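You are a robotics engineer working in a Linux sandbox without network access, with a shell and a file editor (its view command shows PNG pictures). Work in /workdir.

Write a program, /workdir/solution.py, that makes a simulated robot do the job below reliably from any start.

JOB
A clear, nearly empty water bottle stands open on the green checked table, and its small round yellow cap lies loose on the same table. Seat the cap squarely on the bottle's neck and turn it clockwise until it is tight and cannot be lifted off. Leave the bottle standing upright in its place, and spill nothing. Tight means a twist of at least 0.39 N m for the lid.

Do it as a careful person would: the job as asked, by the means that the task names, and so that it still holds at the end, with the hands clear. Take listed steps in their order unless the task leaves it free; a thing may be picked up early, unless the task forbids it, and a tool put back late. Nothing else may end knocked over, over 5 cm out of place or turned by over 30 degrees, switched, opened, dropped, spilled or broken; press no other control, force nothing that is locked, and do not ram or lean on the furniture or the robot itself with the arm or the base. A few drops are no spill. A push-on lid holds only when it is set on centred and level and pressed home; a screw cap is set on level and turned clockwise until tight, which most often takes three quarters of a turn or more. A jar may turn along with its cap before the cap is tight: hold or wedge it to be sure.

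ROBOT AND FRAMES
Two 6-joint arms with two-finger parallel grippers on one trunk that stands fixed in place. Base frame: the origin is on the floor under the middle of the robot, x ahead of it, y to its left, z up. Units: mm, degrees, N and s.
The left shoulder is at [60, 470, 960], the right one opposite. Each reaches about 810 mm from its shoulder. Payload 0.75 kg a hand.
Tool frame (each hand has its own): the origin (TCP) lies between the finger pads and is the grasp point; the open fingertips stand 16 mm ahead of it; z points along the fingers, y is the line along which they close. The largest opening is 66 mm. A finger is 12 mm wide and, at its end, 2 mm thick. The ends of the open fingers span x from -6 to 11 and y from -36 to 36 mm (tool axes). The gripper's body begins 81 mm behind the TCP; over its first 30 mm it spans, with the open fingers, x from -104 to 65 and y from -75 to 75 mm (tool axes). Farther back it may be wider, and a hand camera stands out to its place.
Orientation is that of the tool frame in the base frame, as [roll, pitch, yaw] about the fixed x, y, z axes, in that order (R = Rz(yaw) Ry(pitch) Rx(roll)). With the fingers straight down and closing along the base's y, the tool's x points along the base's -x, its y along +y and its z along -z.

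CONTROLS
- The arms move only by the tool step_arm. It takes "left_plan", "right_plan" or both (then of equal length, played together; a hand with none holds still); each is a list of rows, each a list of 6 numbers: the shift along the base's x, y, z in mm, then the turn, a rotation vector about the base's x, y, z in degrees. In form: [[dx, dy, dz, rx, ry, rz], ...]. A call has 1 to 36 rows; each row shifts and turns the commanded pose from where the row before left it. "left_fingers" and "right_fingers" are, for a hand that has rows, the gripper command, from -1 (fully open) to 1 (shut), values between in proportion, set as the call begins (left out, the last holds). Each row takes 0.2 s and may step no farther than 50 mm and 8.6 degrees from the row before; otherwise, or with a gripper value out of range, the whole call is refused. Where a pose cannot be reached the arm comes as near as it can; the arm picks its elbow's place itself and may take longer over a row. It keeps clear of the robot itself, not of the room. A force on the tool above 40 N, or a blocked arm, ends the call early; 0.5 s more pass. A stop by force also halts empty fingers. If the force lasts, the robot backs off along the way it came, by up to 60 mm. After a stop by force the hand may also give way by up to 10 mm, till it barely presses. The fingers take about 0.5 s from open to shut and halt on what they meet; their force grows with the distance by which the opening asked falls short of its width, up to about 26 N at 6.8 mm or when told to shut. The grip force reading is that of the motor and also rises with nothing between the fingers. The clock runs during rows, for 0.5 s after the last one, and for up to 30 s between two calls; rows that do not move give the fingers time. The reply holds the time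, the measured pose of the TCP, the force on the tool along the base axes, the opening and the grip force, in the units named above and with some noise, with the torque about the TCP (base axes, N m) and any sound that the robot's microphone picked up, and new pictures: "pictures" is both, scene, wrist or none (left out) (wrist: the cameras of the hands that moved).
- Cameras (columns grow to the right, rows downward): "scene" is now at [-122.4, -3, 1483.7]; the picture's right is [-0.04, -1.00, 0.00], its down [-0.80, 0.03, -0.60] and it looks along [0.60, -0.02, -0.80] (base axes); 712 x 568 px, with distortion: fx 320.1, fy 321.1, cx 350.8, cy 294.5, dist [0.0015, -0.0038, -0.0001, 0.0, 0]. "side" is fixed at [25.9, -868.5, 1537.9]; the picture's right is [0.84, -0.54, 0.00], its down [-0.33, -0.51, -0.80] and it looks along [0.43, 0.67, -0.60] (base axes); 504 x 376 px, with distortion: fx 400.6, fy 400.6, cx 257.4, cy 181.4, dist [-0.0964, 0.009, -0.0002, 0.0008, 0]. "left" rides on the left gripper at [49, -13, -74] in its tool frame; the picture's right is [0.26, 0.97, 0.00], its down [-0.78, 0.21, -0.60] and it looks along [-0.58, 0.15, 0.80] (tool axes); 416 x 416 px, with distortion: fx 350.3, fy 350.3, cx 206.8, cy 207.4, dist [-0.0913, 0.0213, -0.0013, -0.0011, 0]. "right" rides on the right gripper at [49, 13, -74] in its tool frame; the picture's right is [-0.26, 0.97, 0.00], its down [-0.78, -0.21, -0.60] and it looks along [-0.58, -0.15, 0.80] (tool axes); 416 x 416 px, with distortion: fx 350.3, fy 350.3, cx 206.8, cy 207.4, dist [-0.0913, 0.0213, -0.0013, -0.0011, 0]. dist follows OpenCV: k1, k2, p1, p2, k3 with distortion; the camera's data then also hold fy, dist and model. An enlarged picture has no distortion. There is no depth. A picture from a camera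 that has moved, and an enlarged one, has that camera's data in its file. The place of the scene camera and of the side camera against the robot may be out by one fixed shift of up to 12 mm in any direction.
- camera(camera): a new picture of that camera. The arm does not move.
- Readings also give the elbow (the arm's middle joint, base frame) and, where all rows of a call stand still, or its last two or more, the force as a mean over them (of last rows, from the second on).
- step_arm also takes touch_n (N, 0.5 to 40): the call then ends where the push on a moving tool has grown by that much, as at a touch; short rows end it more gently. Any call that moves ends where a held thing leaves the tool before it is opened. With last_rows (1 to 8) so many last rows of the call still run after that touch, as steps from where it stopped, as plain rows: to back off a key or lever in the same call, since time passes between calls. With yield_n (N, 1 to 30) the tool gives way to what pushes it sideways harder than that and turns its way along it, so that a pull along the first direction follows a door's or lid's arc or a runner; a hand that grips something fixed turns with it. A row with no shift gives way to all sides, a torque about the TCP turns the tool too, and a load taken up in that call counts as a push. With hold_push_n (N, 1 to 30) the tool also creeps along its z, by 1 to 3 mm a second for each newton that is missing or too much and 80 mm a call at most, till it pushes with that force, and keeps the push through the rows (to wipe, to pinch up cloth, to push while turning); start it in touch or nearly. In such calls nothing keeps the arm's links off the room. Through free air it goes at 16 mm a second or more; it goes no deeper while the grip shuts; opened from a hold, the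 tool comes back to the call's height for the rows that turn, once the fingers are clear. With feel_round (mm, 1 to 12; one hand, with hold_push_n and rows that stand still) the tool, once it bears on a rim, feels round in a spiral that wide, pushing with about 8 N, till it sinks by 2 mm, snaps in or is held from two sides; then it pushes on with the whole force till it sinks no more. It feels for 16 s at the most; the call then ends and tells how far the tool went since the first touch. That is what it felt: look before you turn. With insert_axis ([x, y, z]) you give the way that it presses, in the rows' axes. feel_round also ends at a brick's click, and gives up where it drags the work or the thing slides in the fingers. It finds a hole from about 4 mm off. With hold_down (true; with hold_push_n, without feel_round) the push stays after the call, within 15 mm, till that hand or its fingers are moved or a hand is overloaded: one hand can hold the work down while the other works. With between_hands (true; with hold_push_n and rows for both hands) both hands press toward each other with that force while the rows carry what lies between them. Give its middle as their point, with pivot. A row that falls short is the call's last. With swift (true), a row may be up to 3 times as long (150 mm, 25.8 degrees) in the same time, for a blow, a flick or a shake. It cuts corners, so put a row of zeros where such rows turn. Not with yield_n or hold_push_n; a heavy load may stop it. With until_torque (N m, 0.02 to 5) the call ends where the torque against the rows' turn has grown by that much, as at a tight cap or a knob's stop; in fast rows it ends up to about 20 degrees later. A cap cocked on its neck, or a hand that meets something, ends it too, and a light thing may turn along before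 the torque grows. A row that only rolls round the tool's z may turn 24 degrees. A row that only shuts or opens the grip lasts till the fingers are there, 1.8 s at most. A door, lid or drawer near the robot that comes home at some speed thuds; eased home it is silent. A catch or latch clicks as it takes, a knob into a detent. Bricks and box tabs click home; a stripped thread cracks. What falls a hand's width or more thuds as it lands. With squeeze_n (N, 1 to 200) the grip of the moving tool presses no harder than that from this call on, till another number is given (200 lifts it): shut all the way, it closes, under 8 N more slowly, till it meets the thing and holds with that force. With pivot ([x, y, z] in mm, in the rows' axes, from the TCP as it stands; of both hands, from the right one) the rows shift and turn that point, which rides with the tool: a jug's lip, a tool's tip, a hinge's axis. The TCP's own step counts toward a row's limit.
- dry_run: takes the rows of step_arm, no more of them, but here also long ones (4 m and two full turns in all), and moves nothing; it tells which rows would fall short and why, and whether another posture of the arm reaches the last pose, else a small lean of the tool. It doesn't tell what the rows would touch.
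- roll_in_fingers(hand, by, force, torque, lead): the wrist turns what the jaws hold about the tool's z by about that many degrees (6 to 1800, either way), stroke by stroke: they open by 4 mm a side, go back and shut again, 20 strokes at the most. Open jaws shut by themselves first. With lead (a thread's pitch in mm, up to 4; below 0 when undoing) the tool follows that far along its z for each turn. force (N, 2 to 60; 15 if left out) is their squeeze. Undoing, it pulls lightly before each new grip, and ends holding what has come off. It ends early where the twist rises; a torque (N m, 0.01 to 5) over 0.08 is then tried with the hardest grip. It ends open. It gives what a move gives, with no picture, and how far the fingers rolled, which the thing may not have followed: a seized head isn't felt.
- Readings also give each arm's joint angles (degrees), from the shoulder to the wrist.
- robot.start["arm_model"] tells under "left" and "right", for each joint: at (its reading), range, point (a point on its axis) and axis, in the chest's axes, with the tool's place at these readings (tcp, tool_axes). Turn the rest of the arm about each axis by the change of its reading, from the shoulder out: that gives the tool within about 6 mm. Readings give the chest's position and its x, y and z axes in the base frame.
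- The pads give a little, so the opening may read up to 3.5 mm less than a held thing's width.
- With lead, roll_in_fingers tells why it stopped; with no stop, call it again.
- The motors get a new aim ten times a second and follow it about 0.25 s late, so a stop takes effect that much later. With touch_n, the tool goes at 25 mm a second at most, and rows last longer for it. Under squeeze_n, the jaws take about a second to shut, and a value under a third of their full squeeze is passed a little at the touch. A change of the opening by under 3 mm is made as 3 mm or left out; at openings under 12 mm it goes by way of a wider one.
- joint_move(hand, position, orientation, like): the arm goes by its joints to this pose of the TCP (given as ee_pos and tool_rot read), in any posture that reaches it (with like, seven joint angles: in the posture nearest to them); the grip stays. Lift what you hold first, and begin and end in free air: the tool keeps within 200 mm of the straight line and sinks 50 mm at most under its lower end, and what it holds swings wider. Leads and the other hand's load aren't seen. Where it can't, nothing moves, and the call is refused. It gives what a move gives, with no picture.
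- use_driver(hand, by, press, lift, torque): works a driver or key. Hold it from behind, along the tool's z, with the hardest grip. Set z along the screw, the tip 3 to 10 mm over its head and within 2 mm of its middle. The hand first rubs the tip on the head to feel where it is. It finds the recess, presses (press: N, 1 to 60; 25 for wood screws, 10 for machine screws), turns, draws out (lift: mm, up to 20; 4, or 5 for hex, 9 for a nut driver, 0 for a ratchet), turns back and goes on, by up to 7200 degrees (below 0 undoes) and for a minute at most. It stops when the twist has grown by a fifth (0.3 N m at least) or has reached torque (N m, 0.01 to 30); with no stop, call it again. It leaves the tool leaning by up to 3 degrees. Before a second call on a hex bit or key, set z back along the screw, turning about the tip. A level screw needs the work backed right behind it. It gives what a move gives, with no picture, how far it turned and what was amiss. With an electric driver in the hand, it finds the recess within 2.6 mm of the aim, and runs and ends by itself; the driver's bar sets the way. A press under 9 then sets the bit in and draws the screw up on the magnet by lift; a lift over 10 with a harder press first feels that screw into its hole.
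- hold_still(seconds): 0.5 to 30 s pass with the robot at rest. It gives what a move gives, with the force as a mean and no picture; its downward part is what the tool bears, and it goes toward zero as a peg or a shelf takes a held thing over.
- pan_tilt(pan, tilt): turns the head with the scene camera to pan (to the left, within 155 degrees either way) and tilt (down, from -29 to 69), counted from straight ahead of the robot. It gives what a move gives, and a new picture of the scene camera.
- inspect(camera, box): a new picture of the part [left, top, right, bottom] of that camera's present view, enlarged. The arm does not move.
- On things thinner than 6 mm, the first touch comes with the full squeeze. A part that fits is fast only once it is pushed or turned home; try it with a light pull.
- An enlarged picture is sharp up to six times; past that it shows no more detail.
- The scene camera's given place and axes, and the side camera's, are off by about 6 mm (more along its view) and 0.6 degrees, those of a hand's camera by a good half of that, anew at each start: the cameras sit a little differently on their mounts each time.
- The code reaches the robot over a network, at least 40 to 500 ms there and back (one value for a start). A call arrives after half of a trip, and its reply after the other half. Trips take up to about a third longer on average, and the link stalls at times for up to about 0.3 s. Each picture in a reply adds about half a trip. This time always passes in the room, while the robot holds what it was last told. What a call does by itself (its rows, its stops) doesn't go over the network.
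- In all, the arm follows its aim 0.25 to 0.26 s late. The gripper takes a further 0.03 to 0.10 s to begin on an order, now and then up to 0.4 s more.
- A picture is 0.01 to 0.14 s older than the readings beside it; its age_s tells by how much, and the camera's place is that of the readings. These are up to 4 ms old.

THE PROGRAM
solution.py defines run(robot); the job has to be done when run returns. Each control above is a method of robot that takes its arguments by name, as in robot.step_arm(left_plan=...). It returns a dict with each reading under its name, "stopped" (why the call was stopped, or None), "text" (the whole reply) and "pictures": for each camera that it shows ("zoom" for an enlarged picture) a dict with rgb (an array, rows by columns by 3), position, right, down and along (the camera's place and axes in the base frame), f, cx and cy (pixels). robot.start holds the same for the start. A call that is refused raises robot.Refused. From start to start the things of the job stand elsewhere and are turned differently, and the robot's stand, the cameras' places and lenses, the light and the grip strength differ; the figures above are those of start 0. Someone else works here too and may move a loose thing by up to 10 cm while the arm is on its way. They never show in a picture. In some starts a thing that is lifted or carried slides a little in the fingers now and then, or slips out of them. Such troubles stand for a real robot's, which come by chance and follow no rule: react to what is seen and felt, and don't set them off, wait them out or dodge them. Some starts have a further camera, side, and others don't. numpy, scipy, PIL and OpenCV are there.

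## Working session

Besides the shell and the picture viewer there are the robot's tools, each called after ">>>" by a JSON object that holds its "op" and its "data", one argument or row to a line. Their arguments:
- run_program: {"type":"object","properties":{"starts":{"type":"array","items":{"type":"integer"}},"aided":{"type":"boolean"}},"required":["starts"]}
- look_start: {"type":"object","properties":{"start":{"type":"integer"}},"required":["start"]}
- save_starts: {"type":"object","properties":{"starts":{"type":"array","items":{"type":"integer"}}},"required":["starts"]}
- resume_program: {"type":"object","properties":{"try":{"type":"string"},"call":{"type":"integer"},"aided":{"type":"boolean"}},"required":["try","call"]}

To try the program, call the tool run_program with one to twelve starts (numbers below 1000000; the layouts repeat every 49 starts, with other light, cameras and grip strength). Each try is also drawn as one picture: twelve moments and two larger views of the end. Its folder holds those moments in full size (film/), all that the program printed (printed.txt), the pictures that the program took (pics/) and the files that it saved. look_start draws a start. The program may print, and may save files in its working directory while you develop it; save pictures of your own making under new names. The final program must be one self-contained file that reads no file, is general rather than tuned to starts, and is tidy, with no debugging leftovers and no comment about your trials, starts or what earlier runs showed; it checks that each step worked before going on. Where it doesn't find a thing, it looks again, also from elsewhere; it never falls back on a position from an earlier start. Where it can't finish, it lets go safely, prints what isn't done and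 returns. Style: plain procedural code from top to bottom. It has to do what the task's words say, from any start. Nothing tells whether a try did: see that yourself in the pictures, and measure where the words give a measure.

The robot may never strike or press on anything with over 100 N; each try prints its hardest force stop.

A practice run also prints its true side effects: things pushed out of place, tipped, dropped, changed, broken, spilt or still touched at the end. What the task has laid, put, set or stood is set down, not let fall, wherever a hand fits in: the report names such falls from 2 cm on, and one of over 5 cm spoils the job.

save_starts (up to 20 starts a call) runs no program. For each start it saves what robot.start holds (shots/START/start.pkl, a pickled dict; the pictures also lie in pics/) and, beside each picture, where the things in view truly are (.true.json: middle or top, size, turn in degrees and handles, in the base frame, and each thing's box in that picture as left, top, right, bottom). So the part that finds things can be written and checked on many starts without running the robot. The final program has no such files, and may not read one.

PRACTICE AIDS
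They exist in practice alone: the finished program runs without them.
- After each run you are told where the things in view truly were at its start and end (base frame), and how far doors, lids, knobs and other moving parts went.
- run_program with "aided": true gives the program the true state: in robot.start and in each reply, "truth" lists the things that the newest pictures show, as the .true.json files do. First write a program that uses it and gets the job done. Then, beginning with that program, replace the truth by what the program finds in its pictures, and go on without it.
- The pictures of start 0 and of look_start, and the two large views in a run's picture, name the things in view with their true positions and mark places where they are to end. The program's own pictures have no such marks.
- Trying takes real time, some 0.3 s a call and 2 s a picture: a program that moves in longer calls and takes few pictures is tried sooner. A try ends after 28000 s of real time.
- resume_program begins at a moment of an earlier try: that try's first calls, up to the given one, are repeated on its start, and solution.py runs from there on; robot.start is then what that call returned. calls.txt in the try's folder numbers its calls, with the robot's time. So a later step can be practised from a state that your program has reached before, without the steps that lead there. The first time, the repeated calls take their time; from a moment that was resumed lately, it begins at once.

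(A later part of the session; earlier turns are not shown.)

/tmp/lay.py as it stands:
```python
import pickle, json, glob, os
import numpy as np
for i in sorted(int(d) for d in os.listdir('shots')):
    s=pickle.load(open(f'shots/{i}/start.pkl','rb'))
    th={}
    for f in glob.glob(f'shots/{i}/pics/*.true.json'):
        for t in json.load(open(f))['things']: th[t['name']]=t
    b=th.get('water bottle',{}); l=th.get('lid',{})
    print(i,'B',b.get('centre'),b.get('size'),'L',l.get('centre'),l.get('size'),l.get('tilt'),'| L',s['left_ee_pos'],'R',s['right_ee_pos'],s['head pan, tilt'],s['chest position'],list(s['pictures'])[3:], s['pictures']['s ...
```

View /workdir/my/m1.png

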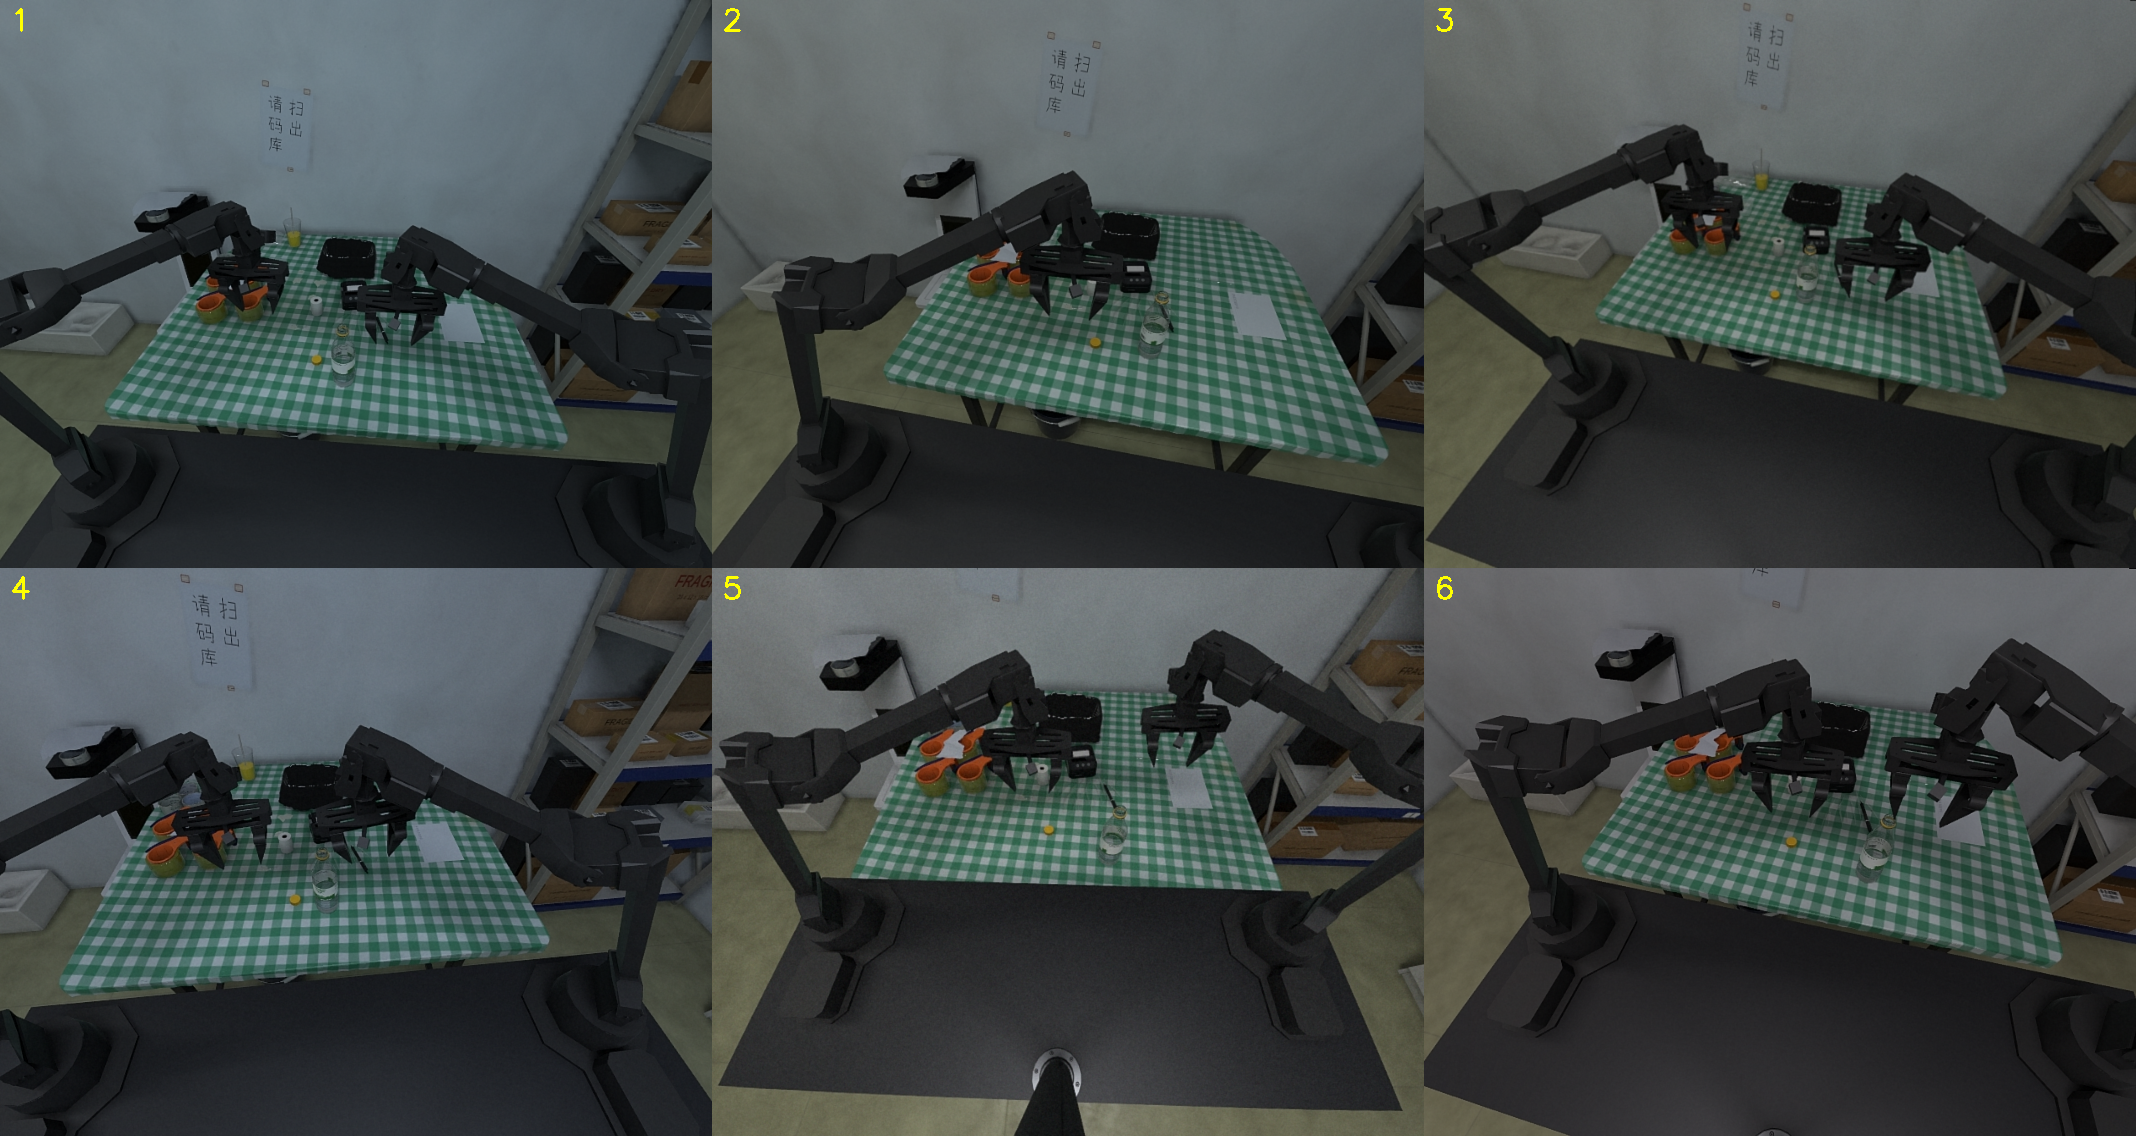

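View /workdir/my/m2.png

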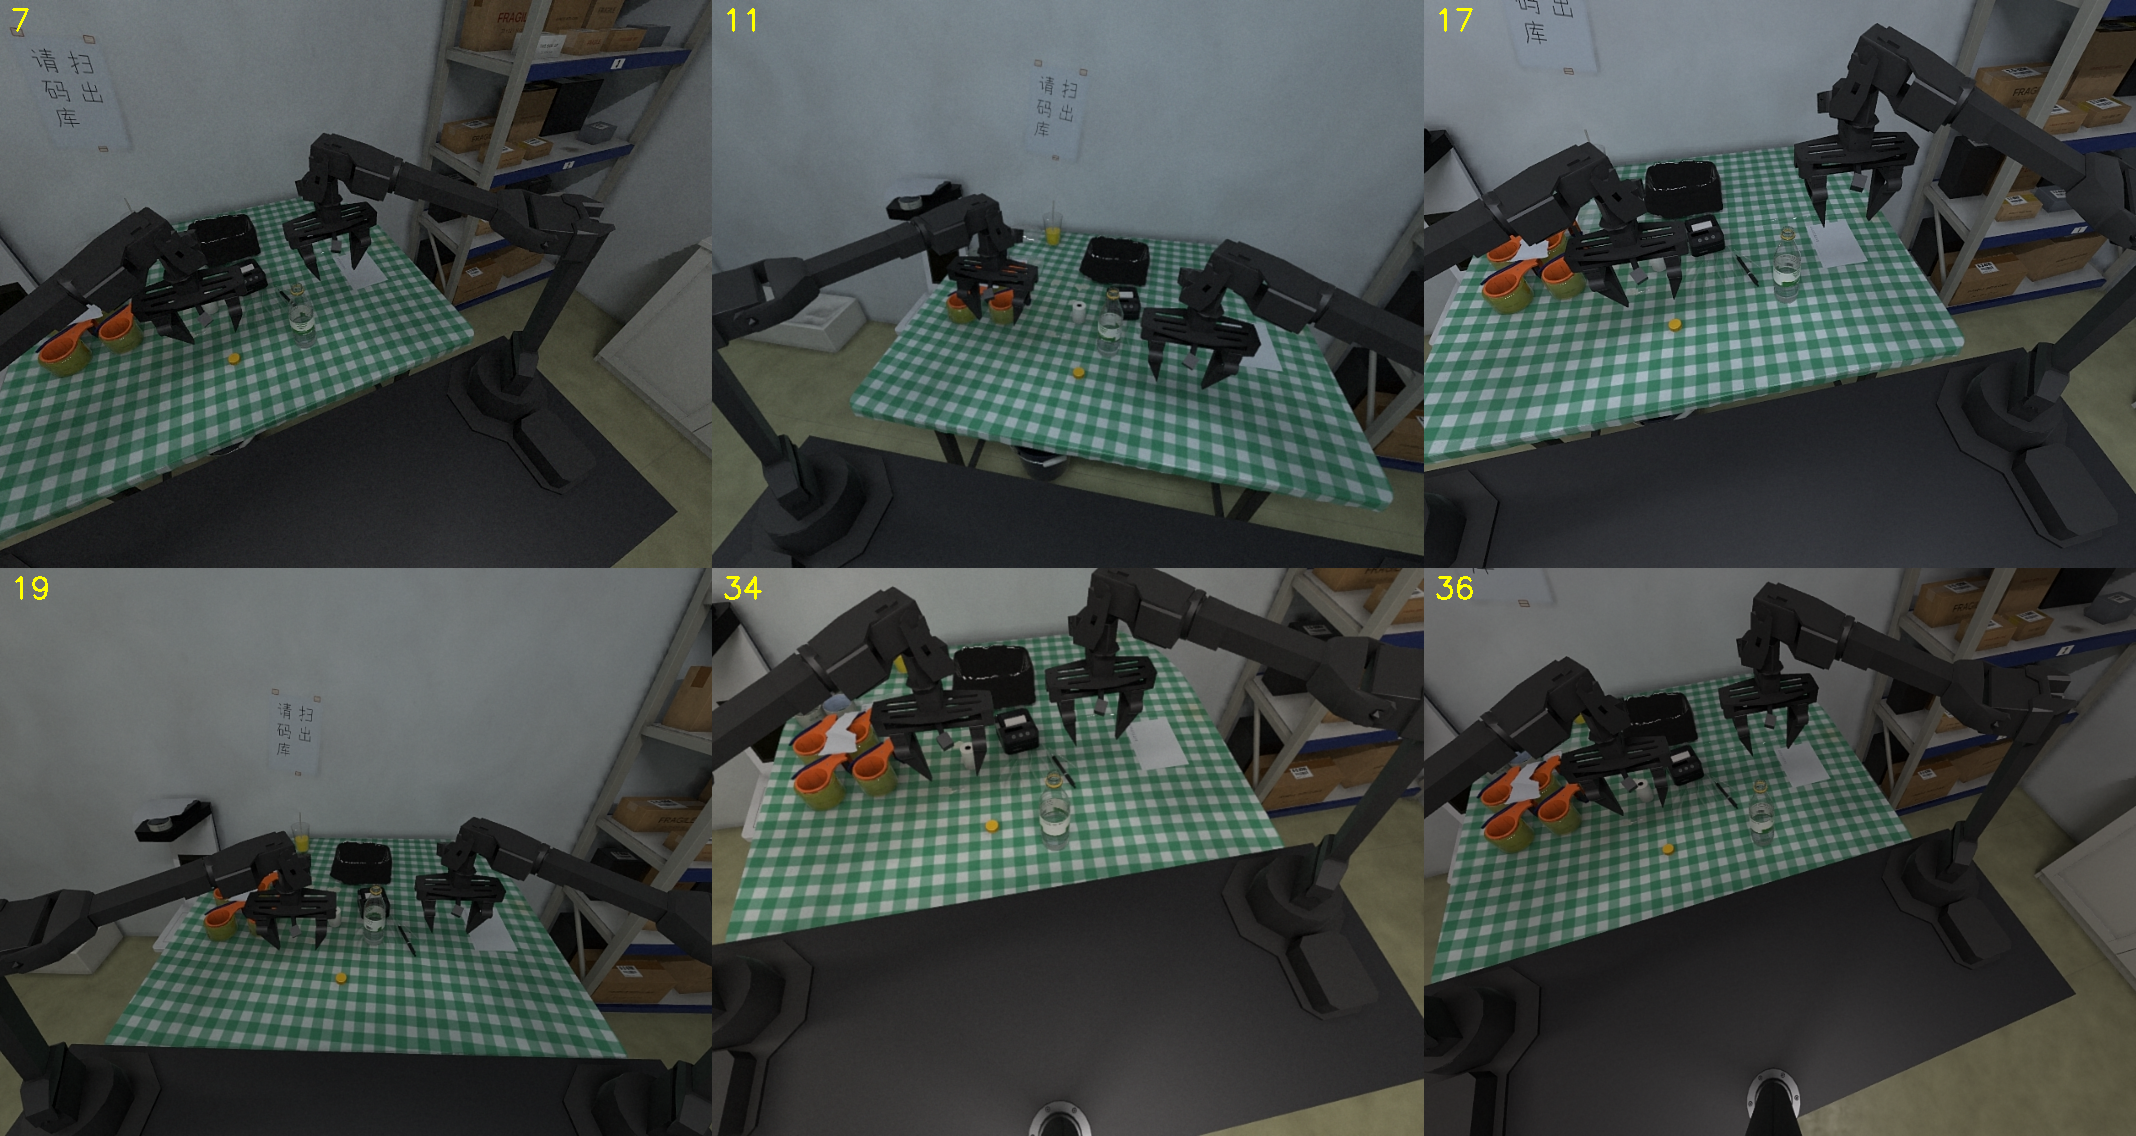

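>>> {"op": "save_starts", "data": {
  "starts": [40,41,42,43,44,45,46,47,48,49,50,98,147,1000,5001]
}}

```text
shots/40: start.pkl, pics/000_scene.true.json, pics/000_right.true.json, pics/000_left.true.json, pics/000_side.true.json
shots/41: start.pkl, pics/000_scene.true.json, pics/000_right.true.json, pics/000_left.true.json, pics/000_side.true.json
shots/42: start.pkl, pics/000_scene.true.json, pics/000_right.true.json, pics/000_left.true.json, pics/000_side.true.json
shots/43: start.pkl, pics/000_scene.true.json, pics/000_right.true.json, pics/000_left.true.json, pics/000_side.true.json
shots/44: start.pkl, pics/000_scene.true.json, pics/000_right.true.json, pics/000_left.true.json, pics/000_side.true.json
shots/45: start.pkl, pics/000_scene.true.json, pics/000_right.true.json, pics/000_left.true.json, pics/000_side.true.json
shots/46: start.pkl, pics/000_scene.true.json, pics/000_right.true.json, pics/000_left.true.json, pics/000_side.true.json
shots/47: start.pkl, pics/000_scene.true.json, pics/000_right.true.json, pics/000_left.true.json, pics/000_side.true.json
shots/48: start.pkl, pics/000_scene.true.json, pics/000_right.true.json, pics/000_left.true.json, pics/000_side.true.json
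shots/49: start.pkl, pics/000_scene.true.json, pics/000_right.true.json, pics/000_left.true.json, pics/000_side.true.json
shots/50: start.pkl, pics/000_scene.true.json, pics/000_right.true.json, pics/000_left.true.json, pics/000_side.true.json
shots/98: start.pkl, pics/000_scene.true.json, pics/000_right.true.json, pics/000_left.true.json, pics/000_side.true.json
shots/147: start.pkl, pics/000_scene.true.json, pics/000_right.true.json, pics/000_left.true.json, pics/000_side.true.json
shots/1000: start.pkl, pics/000_scene.true.json, pics/000_right.true.json, pics/000_left.true.json, pics/000_side.true.json
shots/5001: start.pkl, pics/000_scene.true.json, pics/000_right.true.json, pics/000_left.true.json, pics/000_side.true.json
```

```bash
cd /workdir; mkdir -p dev; cat > dev/base.py <<'E'
import pickle
import numpy as np
import cv2
from scipy.spatial.transform import Rotation as Rot

np.set_printoptions(precision=2, suppress=True, linewidth=160)
LOG = []

def pose(r, hand):
    return np.array(r[hand + "_ee_pos"], float), Rot.from_euler("xyz", r[hand + "_tool_rot"], degrees=True).as_matrix()

def show(r, hand, tag=""):
    print(tag, "t", r["clock"], hand, r[hand + "_ee_pos"], r[hand + "_tool_rot"], "F", r[hand + "_force"], "M", r[hand + "_moment"], "op", r[hand + "_opening"], r[hand + "_grasp_force"], "q", r[hand + "_joint angles"], r["stopped"])

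def keep(tag, r):
    LOG.append((tag, r))
    pickle.dump(LOG, open("log.pkl", "wb"))
    return r

def rows_to(dp, dR, step=30.0, turn=7.0):
    rv = np.degrees(Rot.from_matrix(dR).as_rotvec())
    n = int(max(1, np.ceil(np.linalg.norm(dp) / step), np.ceil(np.linalg.norm(rv) / turn)))
    return [list(map(float, np.r_[dp, rv] / n))] * n

def goto(robot, r, hand, p, R, step=30.0, **kw):
    p0, R0 = pose(r, hand)
    rows = rows_to(np.array(p) - p0, R @ R0.T, step)
    return robot.step_arm(**{hand + "_plan": rows}, **kw)

def frame(z, x):
    z = np.array(z, float); z /= np.linalg.norm(z)
    x = np.array(x, float); x -= z * (x @ z); x /= np.linalg.norm(x)
    return np.column_stack([x, np.cross(z, x), z])

def truth(r, name):
    for t in r["truth"]:
        if t["name"] == name:
            return t
E
cat > dev/e1.py <<'E'
def run(robot):
    r = keep("start", robot.start)
    print(r["truth"])
    b = np.array(truth(r, "water bottle")["centre"]); c = np.array(truth(r, "lid")["centre"])
    box = truth(r, "water bottle")["box"]
    r = keep("pan", robot.pan_tilt(pan=float(np.degrees(np.arctan2(b[1], b[0] + 110))), tilt=48))
    print(r["text"])
    print(r.get("truth"))
    z = keep("zoomb", robot.inspect(camera="scene", box=[300, 230, 419, 325]))
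    print(z["text"]); print({k: v for k, v in z["pictures"]["zoom"].items() if k != "rgb"}, z["pictures"]["zoom"]["rgb"].shape)
    for i in range(3):
        r = robot.step_arm(left_plan=[[0, 0, 0, 0, 0, 0]] * 2)
        show(r, "left", "still")
    print(r["text"])
    Rd = frame([0, 0, -1], [-1, 0, 0])
    r = keep("l1", goto(robot, r, "left", [c[0] - 40, c[1] + 40, 1000], Rd, pictures="wrist")); show(r, "left")
    for i in range(2):
        r = robot.step_arm(left_plan=[[0, 0, 0, 0, 0, 0]] * 2)
        show(r, "left", "still")
    r = keep("l2", goto(robot, r, "left", [c[0] - 10, c[1] + 10, 850], Rd, pictures="wrist")); show(r, "left")
    r = keep("l3", goto(robot, r, "left", [c[0], c[1], 800], Rd, pictures="both")); show(r, "left")
    print(r["text"])
    r = keep("l4", goto(robot, r, "left", [c[0] - 100, c[1] + 150, 1050], Rd)); show(r, "left")
    d = b[:2] - [60, -470]; d = np.r_[d / np.linalg.norm(d), 0]
    Rh = frame(d, [0, 0, -1])
    p = b - d * 160; p[2] = 1000
    r = keep("r1", goto(robot, r, "right", p, Rh, pictures="both")); show(r, "right")
    p[2] = 880
    r = keep("r2", goto(robot, r, "right", p, Rh, pictures="both")); show(r, "right")
    p = b - d * 90; p[2] = 870
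    r = keep("r3", goto(robot, r, "right", p, Rh, pictures="both")); show(r, "right")
    z = keep("zoomr", robot.inspect(camera="right", box=[100, 0, 316, 216]))
    z = keep("side", robot.camera(camera="side"))
E
cat dev/base.py dev/e1.py > solution.py; python3 /tmp/lay.py | tail -15
```

```text
40 B [559.0, 98.0, 856.0] [64.0, 64.0, 213.0] L [450.0, 150.0, 756.0] [32.0, 32.0, 13.0] 0 | L [305.9, 179.1, 1117.3] R [284.2, -57.8, 1068.2] [10.9, 43.2] [0.1, -0.2, 960.2] ['side'] [-112.9   18.1 1499.5]
41 B [406.0, -107.0, 856.0] [64.0, 64.0, 213.0] L [450.0, 150.0, 756.0] [32.0, 32.0, 13.0] 0 | L [267.5, 113.6, 1115.9] R [312.0, -167.8, 1069.6] [-8.4, 55.9] [-0.1, -0.1, 959.9] ['side'] [-126.7  -11.9 1479.7]
42 B [476.0, -34.0, 856.0] [64.0, 64.0, 213.0] L [450.0, 100.0, 756.0] [32.0, 32.0, 13.0] 0 | L [275.1, 94.5, 1068.8] R [315.2, -162.2, 1069.4] [-18.8, 48.6] [-0.0, -0.0, 959.9] ['side'] [-121.8  -29.  1490.6]
43 B [385.0, -64.0, 856.0] [64.0, 64.0, 213.0] L [450.0, 50.0, 756.0] [32.0, 32.0, 13.0] 0 | L [281.3, 70.2, 1101.8] R [318.4, -155.2, 1068.9] [4.5, 60.3] [0.0, -0.1, 960.0] ['side'] [-132.     6.  1473.8]
44 B [455.0, -99.0, 856.0] [64.0, 64.0, 213.0] L [500.0, 100.0, 756.0] [32.0, 32.0, 13.0] 0 | L [267.8, 112.2, 1103.1] R [314.7, -163.2, 1070.0] [-10.0, 57.7] [0.0, -0.1, 960.0] ['side'] [-129.5  -13.7 1477.2]
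45 B [528.0, -1.0, 856.0] [64.0, 64.0, 213.0] L [450.0, 100.0, 756.0] [32.0, 32.0, 13.0] 0 | L [270.2, 105.7, 1068.6] R [269.2, -107.3, 1069.5] [-10.7, 53.0] [-0.0, -0.0, 959.8] ['side'] [-123.6  -15.7 1483.9]
46 B [353.0, -103.0, 856.0] [64.0, 64.0, 213.0] L [450.0, 100.0, 756.0] [32.0, 32.0, 13.0] 0 | L [268.1, 111.9, 1101.0] R [264.8, -118.6, 1069.6] [-9.8, 43.1] [-0.2, 0.1, 960.0] ['side'] [-112.5  -16.3 1499.6]
47 B [532.0, -132.0, 856.0] [64.0, 64.0, 213.0] L [500.0, 100.0, 756.0] [32.0, 32.0, 13.0] 0 | L [282.1, 67.8, 1095.2] R [297.9, -191.7, 1120.8] [-14.9, 54.9] [-0.1, 0.1, 960.0] ['side'] [-127.3  -21.1 1481.2]
48 B [364.0, -197.0, 856.0] [64.0, 64.0, 213.0] L [400.0, 50.0, 756.0] [32.0, 32.0, 13.0] 0 | L [289.3, 23.4, 1066.9] R [410.3, -302.9, 1069.0] [-13.9, 43.7] [0.1, 0.1, 959.8] ['side'] [-114.6  -22.9 1498.5]
49 B [586.0, 13.0, 856.0] [64.0, 64.0, 213.0] L [500.0, 100.0, 756.0] [32.0, 32.0, 13.0] 0 | L [268.9, 109.7, 1104.4] R [263.9, -120.7, 1069.5] [-10.5, 41.6] [0.0, 0.0, 960.0] ['side'] [-111.4  -17.7 1502.1]
50 B [396.0, 62.0, 856.0] [64.0, 64.0, 213.0] L [450.0, 150.0, 756.0] [32.0, 32.0, 13.0] 0 | L [306.2, 178.6, 1122.3] R [283.2, -62.7, 1067.9] [5.6, 48.6] [-0.0, -0.0, 960.2] ['side'] [-117.3    8.9 1490.6]
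98 B [586.0, 13.0, 856.0] [64.0, 64.0, 213.0] L [500.0, 100.0, 756.0] [32.0, 32.0, 13.0] 0 | L [356.7, 219.7, 1069.8] R [276.5, -86.7, 1069.1] [-17.0, 48.5] [0.0, -0.1, 960.0] ['side'] [-120.8  -26.4 1490.8]
147 B [586.0, 13.0, 856.0] [64.0, 64.0, 213.0] L [500.0, 100.0, 756.0] [32.0, 32.0, 13.0] 0 | L [302.3, 185.7, 1106.1] R [272.5, -99.6, 1068.6] [-11.8, 34.1] [0.2, -0.1, 959.8] ['side'] [-105.9  -21.1 1515.2]
1000 B [474.0, -108.0, 856.0] [64.0, 64.0, 213.0] L [500.0, 100.0, 756.0] [32.0, 32.0, 13.0] 0 | L [278.0, 84.9, 1068.1] R [317.6, -156.7, 1069.9] [6.1, 57.6] [0.1, 0.0, 960.0] ['side'] [-128.5    8.4 1477.3]
5001 B [519.0, 52.0, 856.0] [64.0, 64.0, 213.0] L [500.0, 150.0, 756.0] [32.0, 32.0, 13.0] 0 | L [305.9, 178.8, 1069.6] R [282.8, -63.4, 1068.4] [10.7, 37.5] [-0.2, -0.1, 960.0] ['side'] [-108.    18.8 1509.2]
```

>>> {"op": "run_program", "data": {
  "starts": [4],
  "aided": true
}}

```text
start 4: the program crashed; ended at 0 s after 0 calls; force stops 0; side effects: none; picture: runs/004_start4/film.png
truly, at the start (base frame, mm): water bottle middle [429.0, 10.0, 856.0], turned -116.0 degrees; lid middle [450.0, 100.0, 756.0], turned -90.0 degrees; pen button middle [537.0, -117.0, 755.0], slid to -0.0 (shut 0.0, open 5.0)
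truly, at the end (base frame, mm): water bottle middle [429.0, 10.0, 856.0], turned -116.0 degrees; lid middle [450.0, 100.0, 756.0], turned -90.0 degrees; pen button middle [537.0, -117.0, 755.0], slid to -0.0 (shut 0.0, open 5.0)
truly, parts that move: pen button slides from 0 (shut) to 5 (open) mm: -0 at the start, -0 to -0 on the way, -0 at the end
[{'name': 'water bottle', 'centre': [429.0, 10.0, 856.0], 'size': [64.0, 64.0, 213.0], 'yaw': -116.0, 'tilt': 0, 'foot_top_z': [750.0, 963.0]}, {'name': 'lid', 'centre': [450.0, 100.0, 756.0], 'size': [32.0, 32.0, 13.0], 'yaw': -90.0, 'tilt': 0, 'foot_top_z': [750.0, 763.0]}, {'name': 'pen button', 'centre': [537.0, -117.0, 755.0], 'moves': 'slides', 'axis': [0.96, 0.29, 0.0], 'now': -0.0, 'shut_open': [0.0, 5.0]}]
Traceback (most recent call last):
  File "solution.py", line 43, in run
    box = truth(r, "water bottle")["box"]
          ~~~~~~~~~~~~~~~~~~~~~~~~^^^^^^^
KeyError: 'box'
```

```bash
cd /workdir; sed -i '/box = truth/d' dev/e1.py; cat dev/base.py dev/e1.py > solution.py
```

```text
(no output)
```

>>> {"op": "run_program", "data": {
  "starts": [4],
  "aided": true
}}

```text
start 4: the program ran to its end; ended at 30 s after 16 calls; force stops 0; side effects: none; picture: runs/005_start4/film.png
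truly, at the start (base frame, mm): water bottle middle [429.0, 10.0, 856.0], turned -116.0 degrees; lid middle [450.0, 100.0, 756.0], turned -90.0 degrees; pen button middle [537.0, -117.0, 755.0], slid to -0.0 (shut 0.0, open 5.0)
truly, at the end (base frame, mm): water bottle middle [429.0, 10.0, 856.0], turned -116.0 degrees; lid middle [450.0, 100.0, 756.0], turned -90.0 degrees; ballpoint pen middle [604.0, -98.0, 755.0], turned -73.0 degrees; packing tape roll middle [644.0, 371.0, 776.0], turned -34.0 degrees; full paper roll middle [668.0, 133.0, 778.0], turned 60.0 degrees; tape dispenser middle [677.0, 354.0, 783.0], turned -34.0 degrees
truly, parts that move: pen button slides from 0 (shut) to 5 (open) mm: -0 at the start, -0 to -0 on the way, -0 at the end; printer feed button slides from 0 (shut) to 2 (open) mm: -0 at the start, -0 to -0 on the way, -0 at the end; printer test button slides from 0 (shut) to 2 (open) mm: -0 at the start, -0 to -0 on the way, -0 at the end; printer power button slides from 0 (shut) to 2 (open) mm: -0 at the start, -0 to -0 on the way, -0 at the end; lid release button slides from 0 (shut) to 3 (open) mm: -0 at the start, -0 to -0 on the way, -0 at the end; dispenser roller turns from 0 (shut) to 360 (open) degrees: 0 at the start, 0 to 0 on the way, 0 at the end; printer lid turns from 0 (shut) to 112 (open) degrees: 0.3 at the start, 0.3 to 0.3 on the way, 0.3 at the end; dispenser roller turns from 0 (shut) to 360 (open) degrees: 0 at the start, 0 to 0 on the way, 0 at the end
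joint angles: [60.8, 20.9, 0.0, 54.7, 0.2, 104.9, 60.6]
right_elbow: [140.0, -328.2, 1219.0]
left joints allow a turn about the tool's z of: [220.0, -120.0]
chest position: [-0.0, 0.1, 960.0]
chest axes: [[1.0, 0.0, 0.0], [0.0, 1.0, 0.0], [0.0, 0.0, 1.0]]
head pan, tilt: [1.2, 48.1]
 t 8.8 left [406.9, 140.8, 1001.5] [179.7, -0.4, 180.0] F [-14.4, 11.2, -4.7] M [0.27, 0.2, 0.05] op 66.0 0.1 q [43.5, 24.8, 0.0, 66.5, 0.1, 89.2, 43.4] None
still t 10.5 left [407.9, 140.1, 1001.1] [180.0, -0.1, -180.0] F [-8.0, 6.5, -1.3] M [0.2, 0.24, 0.01] op 66.0 0.0 q [43.5, 24.8, 0.0, 66.4, 0.1, 88.9, 43.4] None
still t 11.9 left [408.1, 140.1, 1001.1] [180.0, -0.1, -180.0] F [-8.1, 6.8, -2.0] M [0.2, 0.19, -0.01] op 66.0 0.1 q [43.4, 24.8, 0.0, 66.4, 0.1, 88.9, 43.4] None
 t 14.1 left [438.0, 114.6, 851.6] [179.8, -0.2, 180.0] F [-12.3, 11.6, 2.1] M [0.25, 0.21, -0.02] op 66.0 0.1 q [43.2, 39.7, 0.0, 70.0, 0.1, 70.5, 43.2] None
 t 15.8 left [449.8, 101.9, 799.8] [180.0, 0.0, 180.0] F [-12.7, 13.6, 3.1] M [0.22, 0.23, -0.07] op 66.0 0.0 q [43.4, 47.4, 0.0, 66.0, 0.1, 66.6, 43.3] None
clock: 15.8
left_ee_pos: [449.8, 101.9, 799.8]
left_tool_rot: [180.0, 0.0, 180.0]
left_force: [-12.7, 13.6, 3.1]
left_moment: [0.22, 0.23, -0.07]
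left_opening: 66.0
left_grasp_force: 0.0
left_joint angles: [43.4, 47.4, 0.0, 66.0, 0.1, 66.6, 43.3]
left_elbow: [249.8, 290.9, 1118.9]
right_ee_pos: [280.0, -75.6, 1093.6]
right_tool_rot: [-179.5, -0.4, -179.9]
right_force: [-1.0, -2.7, -1.6]
right_moment: [0.12, -0.02, -0.01]
right_opening: 66.0
right_grasp_force: 0.1
right_joint angles: [60.8, 21.0, 0.0, 54.6, 0.2, 105.0, 60.6]
right_elbow: [140.0, -328.2, 1219.0]
left joints allow a turn about the tool's z of: [210.0, -130.0]
chest position: [-0.0, 0.1, 960.0]
chest axes: [[1.0, 0.0, 0.0], [0.0, 1.0, 0.0], [0.0, 0.0, 1.0]]
head pan, tilt: [1.2, 48.1]
 t 19.6 left [356.5, 241.7, 1038.8] [179.6, -0.6, -180.0] F [4.8, -5.1, -3.4] M [-0.07, -0.26, 0.03] op 66.0 0.1 q [37.6, 3.4, 0.0, 90.0, 0.1, 87.4, 37.5] None
 t 23.5 right [323.3, -113.5, 1018.8] [155.6, 80.8, -155.5] F [-1.1, 2.2, 8.1] M [-0.23, 0.21, 0.01] op 66.0 0.0 q [57.0, -4.1, 0.0, 140.1, -167.3, 38.2, 174.9] None
 t 25.3 right [323.7, -113.6, 1001.9] [159.0, 82.1, -152.2] F [0.9, 1.6, 8.8] M [-0.25, 0.24, 0.02] op 66.0 0.0 q [57.1, -0.4, 0.0, 141.4, -168.5, 44.1, 175.5] None
 t 27.1 right [325.7, -110.4, 981.6] [165.6, 82.1, -145.7] F [-4.7, -11.5, 5.5] M [-0.3, 0.24, 0.11] op 66.0 0.0 q [57.3, 4.0, 0.0, 141.4, -168.6, 48.2, 175.4] None
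```

```bash
cd /workdir; ls -R runs/005_start4; cat runs/005_start4/calls.txt; head -c 5000 runs/005_start4/printed.txt
```

```text
runs/005_start4:
calls.txt
film
film.png
log.pkl
pics
printed.txt
solution.py

runs/005_start4/film:
00_0s.png
01_1s.png
02_1s.png
03_7s.png
04_12s.png
05_16s.png
06_16s.png
07_24s.png
08_25s.png
09_27s.png
10_27s.png
11_30s.png

runs/005_start4/pics:
000_left.json
000_left.png
000_right.json
000_right.png
000_scene.json
000_scene.png
000_side.json
000_side.png
001_scene.json
001_scene.png
002_zoom.json
002_zoom.png
007_left.json
007_left.png
011_left.json
011_left.png
012_left.json
012_left.png
012_scene.json
012_scene.png
014_right.json
014_right.png
014_scene.json
014_scene.png
015_right.json
015_right.png
015_scene.json
015_scene.png
016_right.json
016_right.png
016_scene.json
016_scene.png
017_zoom.json
017_zoom.png
018_side.json
018_side.png
1 1.4 s pan_tilt
2 2.3 s inspect
3 4.0 s step_arm
4 5.4 s step_arm
5 6.9 s step_arm
6 8.8 s step_arm
7 10.5 s step_arm
8 11.9 s step_arm
9 14.1 s step_arm
10 15.8 s step_arm
11 19.6 s step_arm
12 23.5 s step_arm
13 25.3 s step_arm
14 27.1 s step_arm
15 28.2 s inspect
16 29.0 s camera
[{'name': 'water bottle', 'centre': [429.0, 10.0, 856.0], 'size': [64.0, 64.0, 213.0], 'yaw': -116.0, 'tilt': 0, 'foot_top_z': [750.0, 963.0]}, {'name': 'lid', 'centre': [450.0, 100.0, 756.0], 'size': [32.0, 32.0, 13.0], 'yaw': -90.0, 'tilt': 0, 'foot_top_z': [750.0, 763.0]}, {'name': 'pen button', 'centre': [537.0, -117.0, 755.0], 'moves': 'slides', 'axis': [0.96, 0.29, 0.0], 'now': -0.0, 'shut_open': [0.0, 5.0]}]
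clock: 1.4
left_ee_pos: [317.9, 156.3, 1069.7]
left_tool_rot: [179.5, -0.5, 179.9]
left_force: [1.4, -1.4, 2.2]
left_moment: [0.25, 0.22, -0.01]
left_opening: 66.0
left_grasp_force: 0.0
left_joint angles: [50.5, 9.7, 0.0, 75.7, 0.1, 95.2, 50.4]
left_elbow: [130.1, 385.9, 1246.2]
right_ee_pos: [279.7, -76.1, 1092.9]
right_tool_rot: [-179.5, -0.5, -179.9]
right_force: [-5.9, -11.5, -8.6]
right_moment: [0.31, -0.14, -0.03]
right_opening: 66.0
right_grasp_force: 0.1
right_joint angles: [60.8, 20.9, 0.0, 54.9, 0.2, 104.9, 60.6]
right_elbow: [139.0, -327.9, 1218.9]
chest position: [-0.0, 0.1, 960.0]
chest axes: [[1.0, 0.0, 0.0], [0.0, 1.0, 0.0], [0.0, 0.0, 1.0]]
head pan, tilt: [1.2, 48.1]
[{'name': 'water bottle', 'centre': [429.0, 10.0, 856.0], 'size': [64.0, 64.0, 213.0], 'yaw': -116.0, 'tilt': 0, 'foot_top_z': [750.0, 963.0]}, {'name': 'lid', 'centre': [450.0, 100.0, 756.0], 'size': [32.0, 32.0, 13.0], 'yaw': -90.0, 'tilt': 0, 'foot_top_z': [750.0, 763.0]}, {'name': 'pen button', 'centre': [537.0, -117.0, 755.0], 'moves': 'slides', 'axis': [0.96, 0.29, 0.0], 'now': -0.0, 'shut_open': [0.0, 5.0]}]
5.98 times; it has an f, cx and cy of its own
{'position': array([-116.4,    1.9, 1491.4]), 'right': array([ 0.02, -1.  ,  0.  ]), 'down': array([-0.74, -0.02, -0.67]), 'along': array([ 0.67,  0.01, -0.74]), 'f': 1882.5, 'cx': 303.9, 'cy': 386.9, 'age_s': 0.036} (571, 712, 3)
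still t 4.0 left [317.9, 156.2, 1069.6] [179.6, -0.5, 179.9] F [2.4, -1.7, 1.5] M [0.16, 0.15, 0.01] op 66.0 0.1 q [50.5, 9.7, 0.0, 75.7, 0.1, 95.2, 50.4] None
still t 5.4 left [317.9, 156.2, 1069.6] [179.6, -0.4, 179.9] F [1.0, -1.9, 1.5] M [0.18, 0.13, -0.02] op 66.0 0.1 q [50.5, 9.7, 0.0, 75.8, 0.1, 95.2, 50.4] None
still t 6.9 left [317.9, 156.2, 1069.6] [179.6, -0.4, 179.9] F [0.5, -1.5, 1.0] M [0.17, 0.14, -0.04] op 66.0 0.1 q [50.5, 9.7, 0.0, 75.8, 0.1, 95.2, 50.4] None
clock: 6.9
left_ee_pos: [317.9, 156.2, 1069.6]
left_tool_rot: [179.6, -0.4, 179.9]
left_force: [0.5, -1.5, 1.0]
left_mean force: [1.44, -1.86, 1.75]
left_moment: [0.17, 0.14, -0.04]
left_opening: 66.0
left_grasp_force: 0.1
left_joint angles: [50.5, 9.7, 0.0, 75.8, 0.1, 95.2, 50.4]
left_elbow: [128.9, 385.9, 1246.1]
right_ee_pos: [279.9, -75.7, 1093.4]
right_tool_rot: [-179.5, -0.4, -179.9]
right_force: [-3.8, -7.4, -5.2]
right_mean force: [-4.16, -6.9, -5.32]
right_moment: [0.26, -0.09, 0.01]
right_opening: 66.0
right_grasp_force: 0.0
right_joint angles: [60.8, 20.9, 0.0, 54.7, 0.2, 104.9, 60.6]
right_elbow: [140.0, -328.2, 1219.0]
left joints allow a turn about the tool's z of: [220.0, -120.0]
chest position: [-0.0, 0.1, 960.0]
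chest axes: [[1.0, 0.0, 0.0], [0.0, 1.0, 0.0], [0.0, 0.0, 1.0]]
head pan, tilt: [1.2, 48.1]
 t 8.8 left [406.9, 140.8, 1001.5] [179.7, -0.4, 180.0] F [-14.4, 11.2, -4.7] M [0.27, 0.2, 0.05] op 66.0 0.1 q [43.5, 24.8, 0.0, 66.5, 0.1, 89.2, 43.4] None
still t 10.5 left [407.9, 140.1, 1001.1] [180.0, -0.1, -180.0] F [-8.0, 6.5, -1.3] M [0.2, 0.24, 0.01] op 66.0 0.0 q [43.5, 24.8, 0.0, 66.4, 0.1, 88.9, 43.4] None
still t 11.9 left [408.1, 140.1, 1001.1] [180.0, -0.1, -180.0] F [-8.1, 6.8, -2.0] M [0.2, 0.19, -0.01] op 66.0 0.1 q [43.4, 24.8, 0.0, 66.4, 0.1, 88.9, 43.4] None
 t 14.1 left [438.0, 114.6, 851.6] [179.8, -0.2, 180.0] F [-12.3, 11.6, 2.1] M [0.25, 0.21, -0.02] op 66.0 0.1 q [43.2, 39.7, 0.0, 70.0, 0.1, 70.5, 43.2] None
 t 15.8 left [449.8, 101.9, 799.8] [180.0, 0.0, 180.0] F [-12.7, 13.6, 3.1] M [0.22, 0.23, -0.07] op 66.0 0.0 q [43.4, 47.4, 0.0, 66.0, 0.1, 66.6, 43.3] None
clock: 15.8
left_ee_pos: [449.8, 101.9, 799.8]
left_tool_rot: [180.0, 0.0, 180.0]
left_force: [-12.7, 13.6, 3.1]
left_moment: [0.22, 0.23, -0.07]
left_opening: 66.0
left_grasp_force: 0.0
left_joint angles: [43.4, 47.4, 0.0, 66.0, 0.1, 66.6, 43.3]
left_elbow: [249.8, 290.9, 1118.9]
right_ee_pos: [280.0, -75.6, 1093.6]
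right_tool_rot: [-179.5, -0.4, -179.9]
right_force: [-1.0, -2.7, -1.6]
right_moment: [0.12, -0.02, -0.01]
right_opening: 66.0
right_grasp_force: 0.1
right_joint angles: [60.8, 21.0, 0.0, 54.6, 0.2, 105.0, 60.6]
right_elbow: [140.0, -328.2, 1219.0]
left joints allow a turn about the tool's z of: [210.0, -130.0]
chest position: [-0.0, 0.1, 960.0]
chest axes: [[1.0, 0.0, 0.0], [0.0, 1.0, 0.0], [0.0, 0.0, 1.0]]
head pan, tilt: [1.2, 48.1]
 t 19.6 left [356.5, 241.7, 1038.8] [179.6, -0.6, -180.0] F [4.8, -5.1, -3.4] M [-0.07, -0.26, 0.03] op 66.0 0.1 q [37.6, 3.4, 0.0, 90.0, 0.1, 87.4, 37.5] None
 t 23.5 right [323.3, -113.5, 1018.8] [155.6, 80.8, -155.5] F [-1.1, 2.2, 8.1] M [-0.23, 0.21, 0.01] op 66.0 0.0 q [57.0, -4.1, 0.0, 140.1, -167.3, 38.2, 174.9
```

View /workdir/runs/005_start4/film.png

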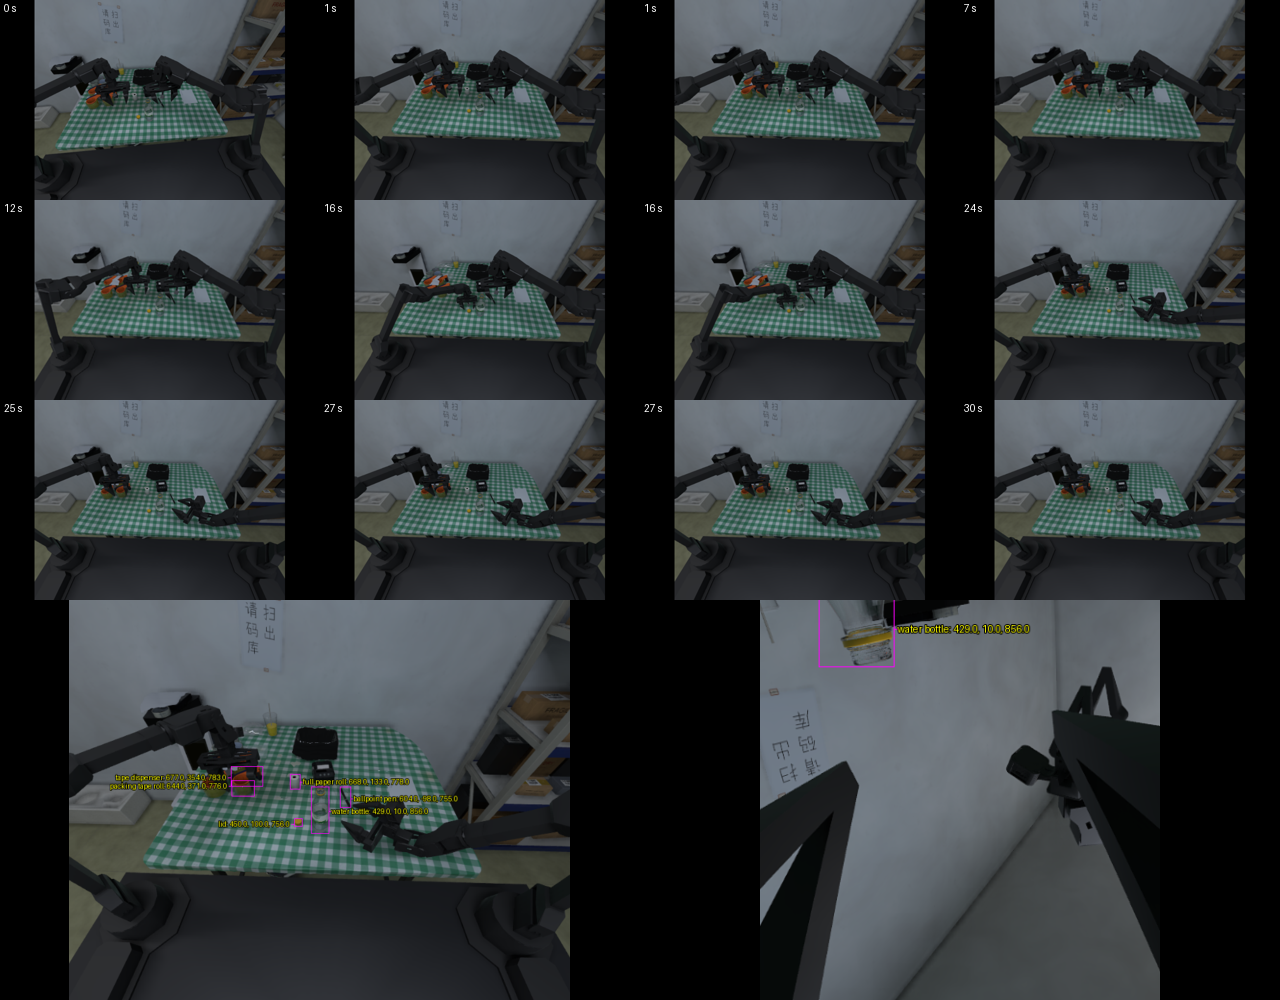

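```bash
cd /workdir; cat > dev/tile.py <<'E'
import sys, cv2, numpy as np
out=sys.argv[1]; cols=int(sys.argv[2]); h=int(sys.argv[3]); ims=[]
for f in sys.argv[4:]:
    im=cv2.imread(f); s=h/im.shape[0]
    im=cv2.resize(im,None,fx=s,fy=s,interpolation=cv2.INTER_CUBIC if s>1 else cv2.INTER_AREA)
    im=np.clip(im*1.4,0,255).astype(np.uint8)
    cv2.putText(im,f.split('/')[-1][:-4],(5,15),0,0.5,(0,255,255),1)
    ims.append(im)
rows=[np.hstack(ims[k:k+cols]) for k in range(0,len(ims),cols)]
W=max(r.shape[1] for r in rows)
cv2.imwrite(out,np.vstack([np.pad(r,((0,0),(0,W-r.shape[1]),(0,0))) for r in rows]))
E
P=runs/005_start4/pics; python3 dev/tile.py my/a.png 3 570 $P/002_zoom.png $P/007_left.png $P/011_left.png $P/012_left.png $P/017_zoom.png $P/018_side.png
```

```text
(no output)
```

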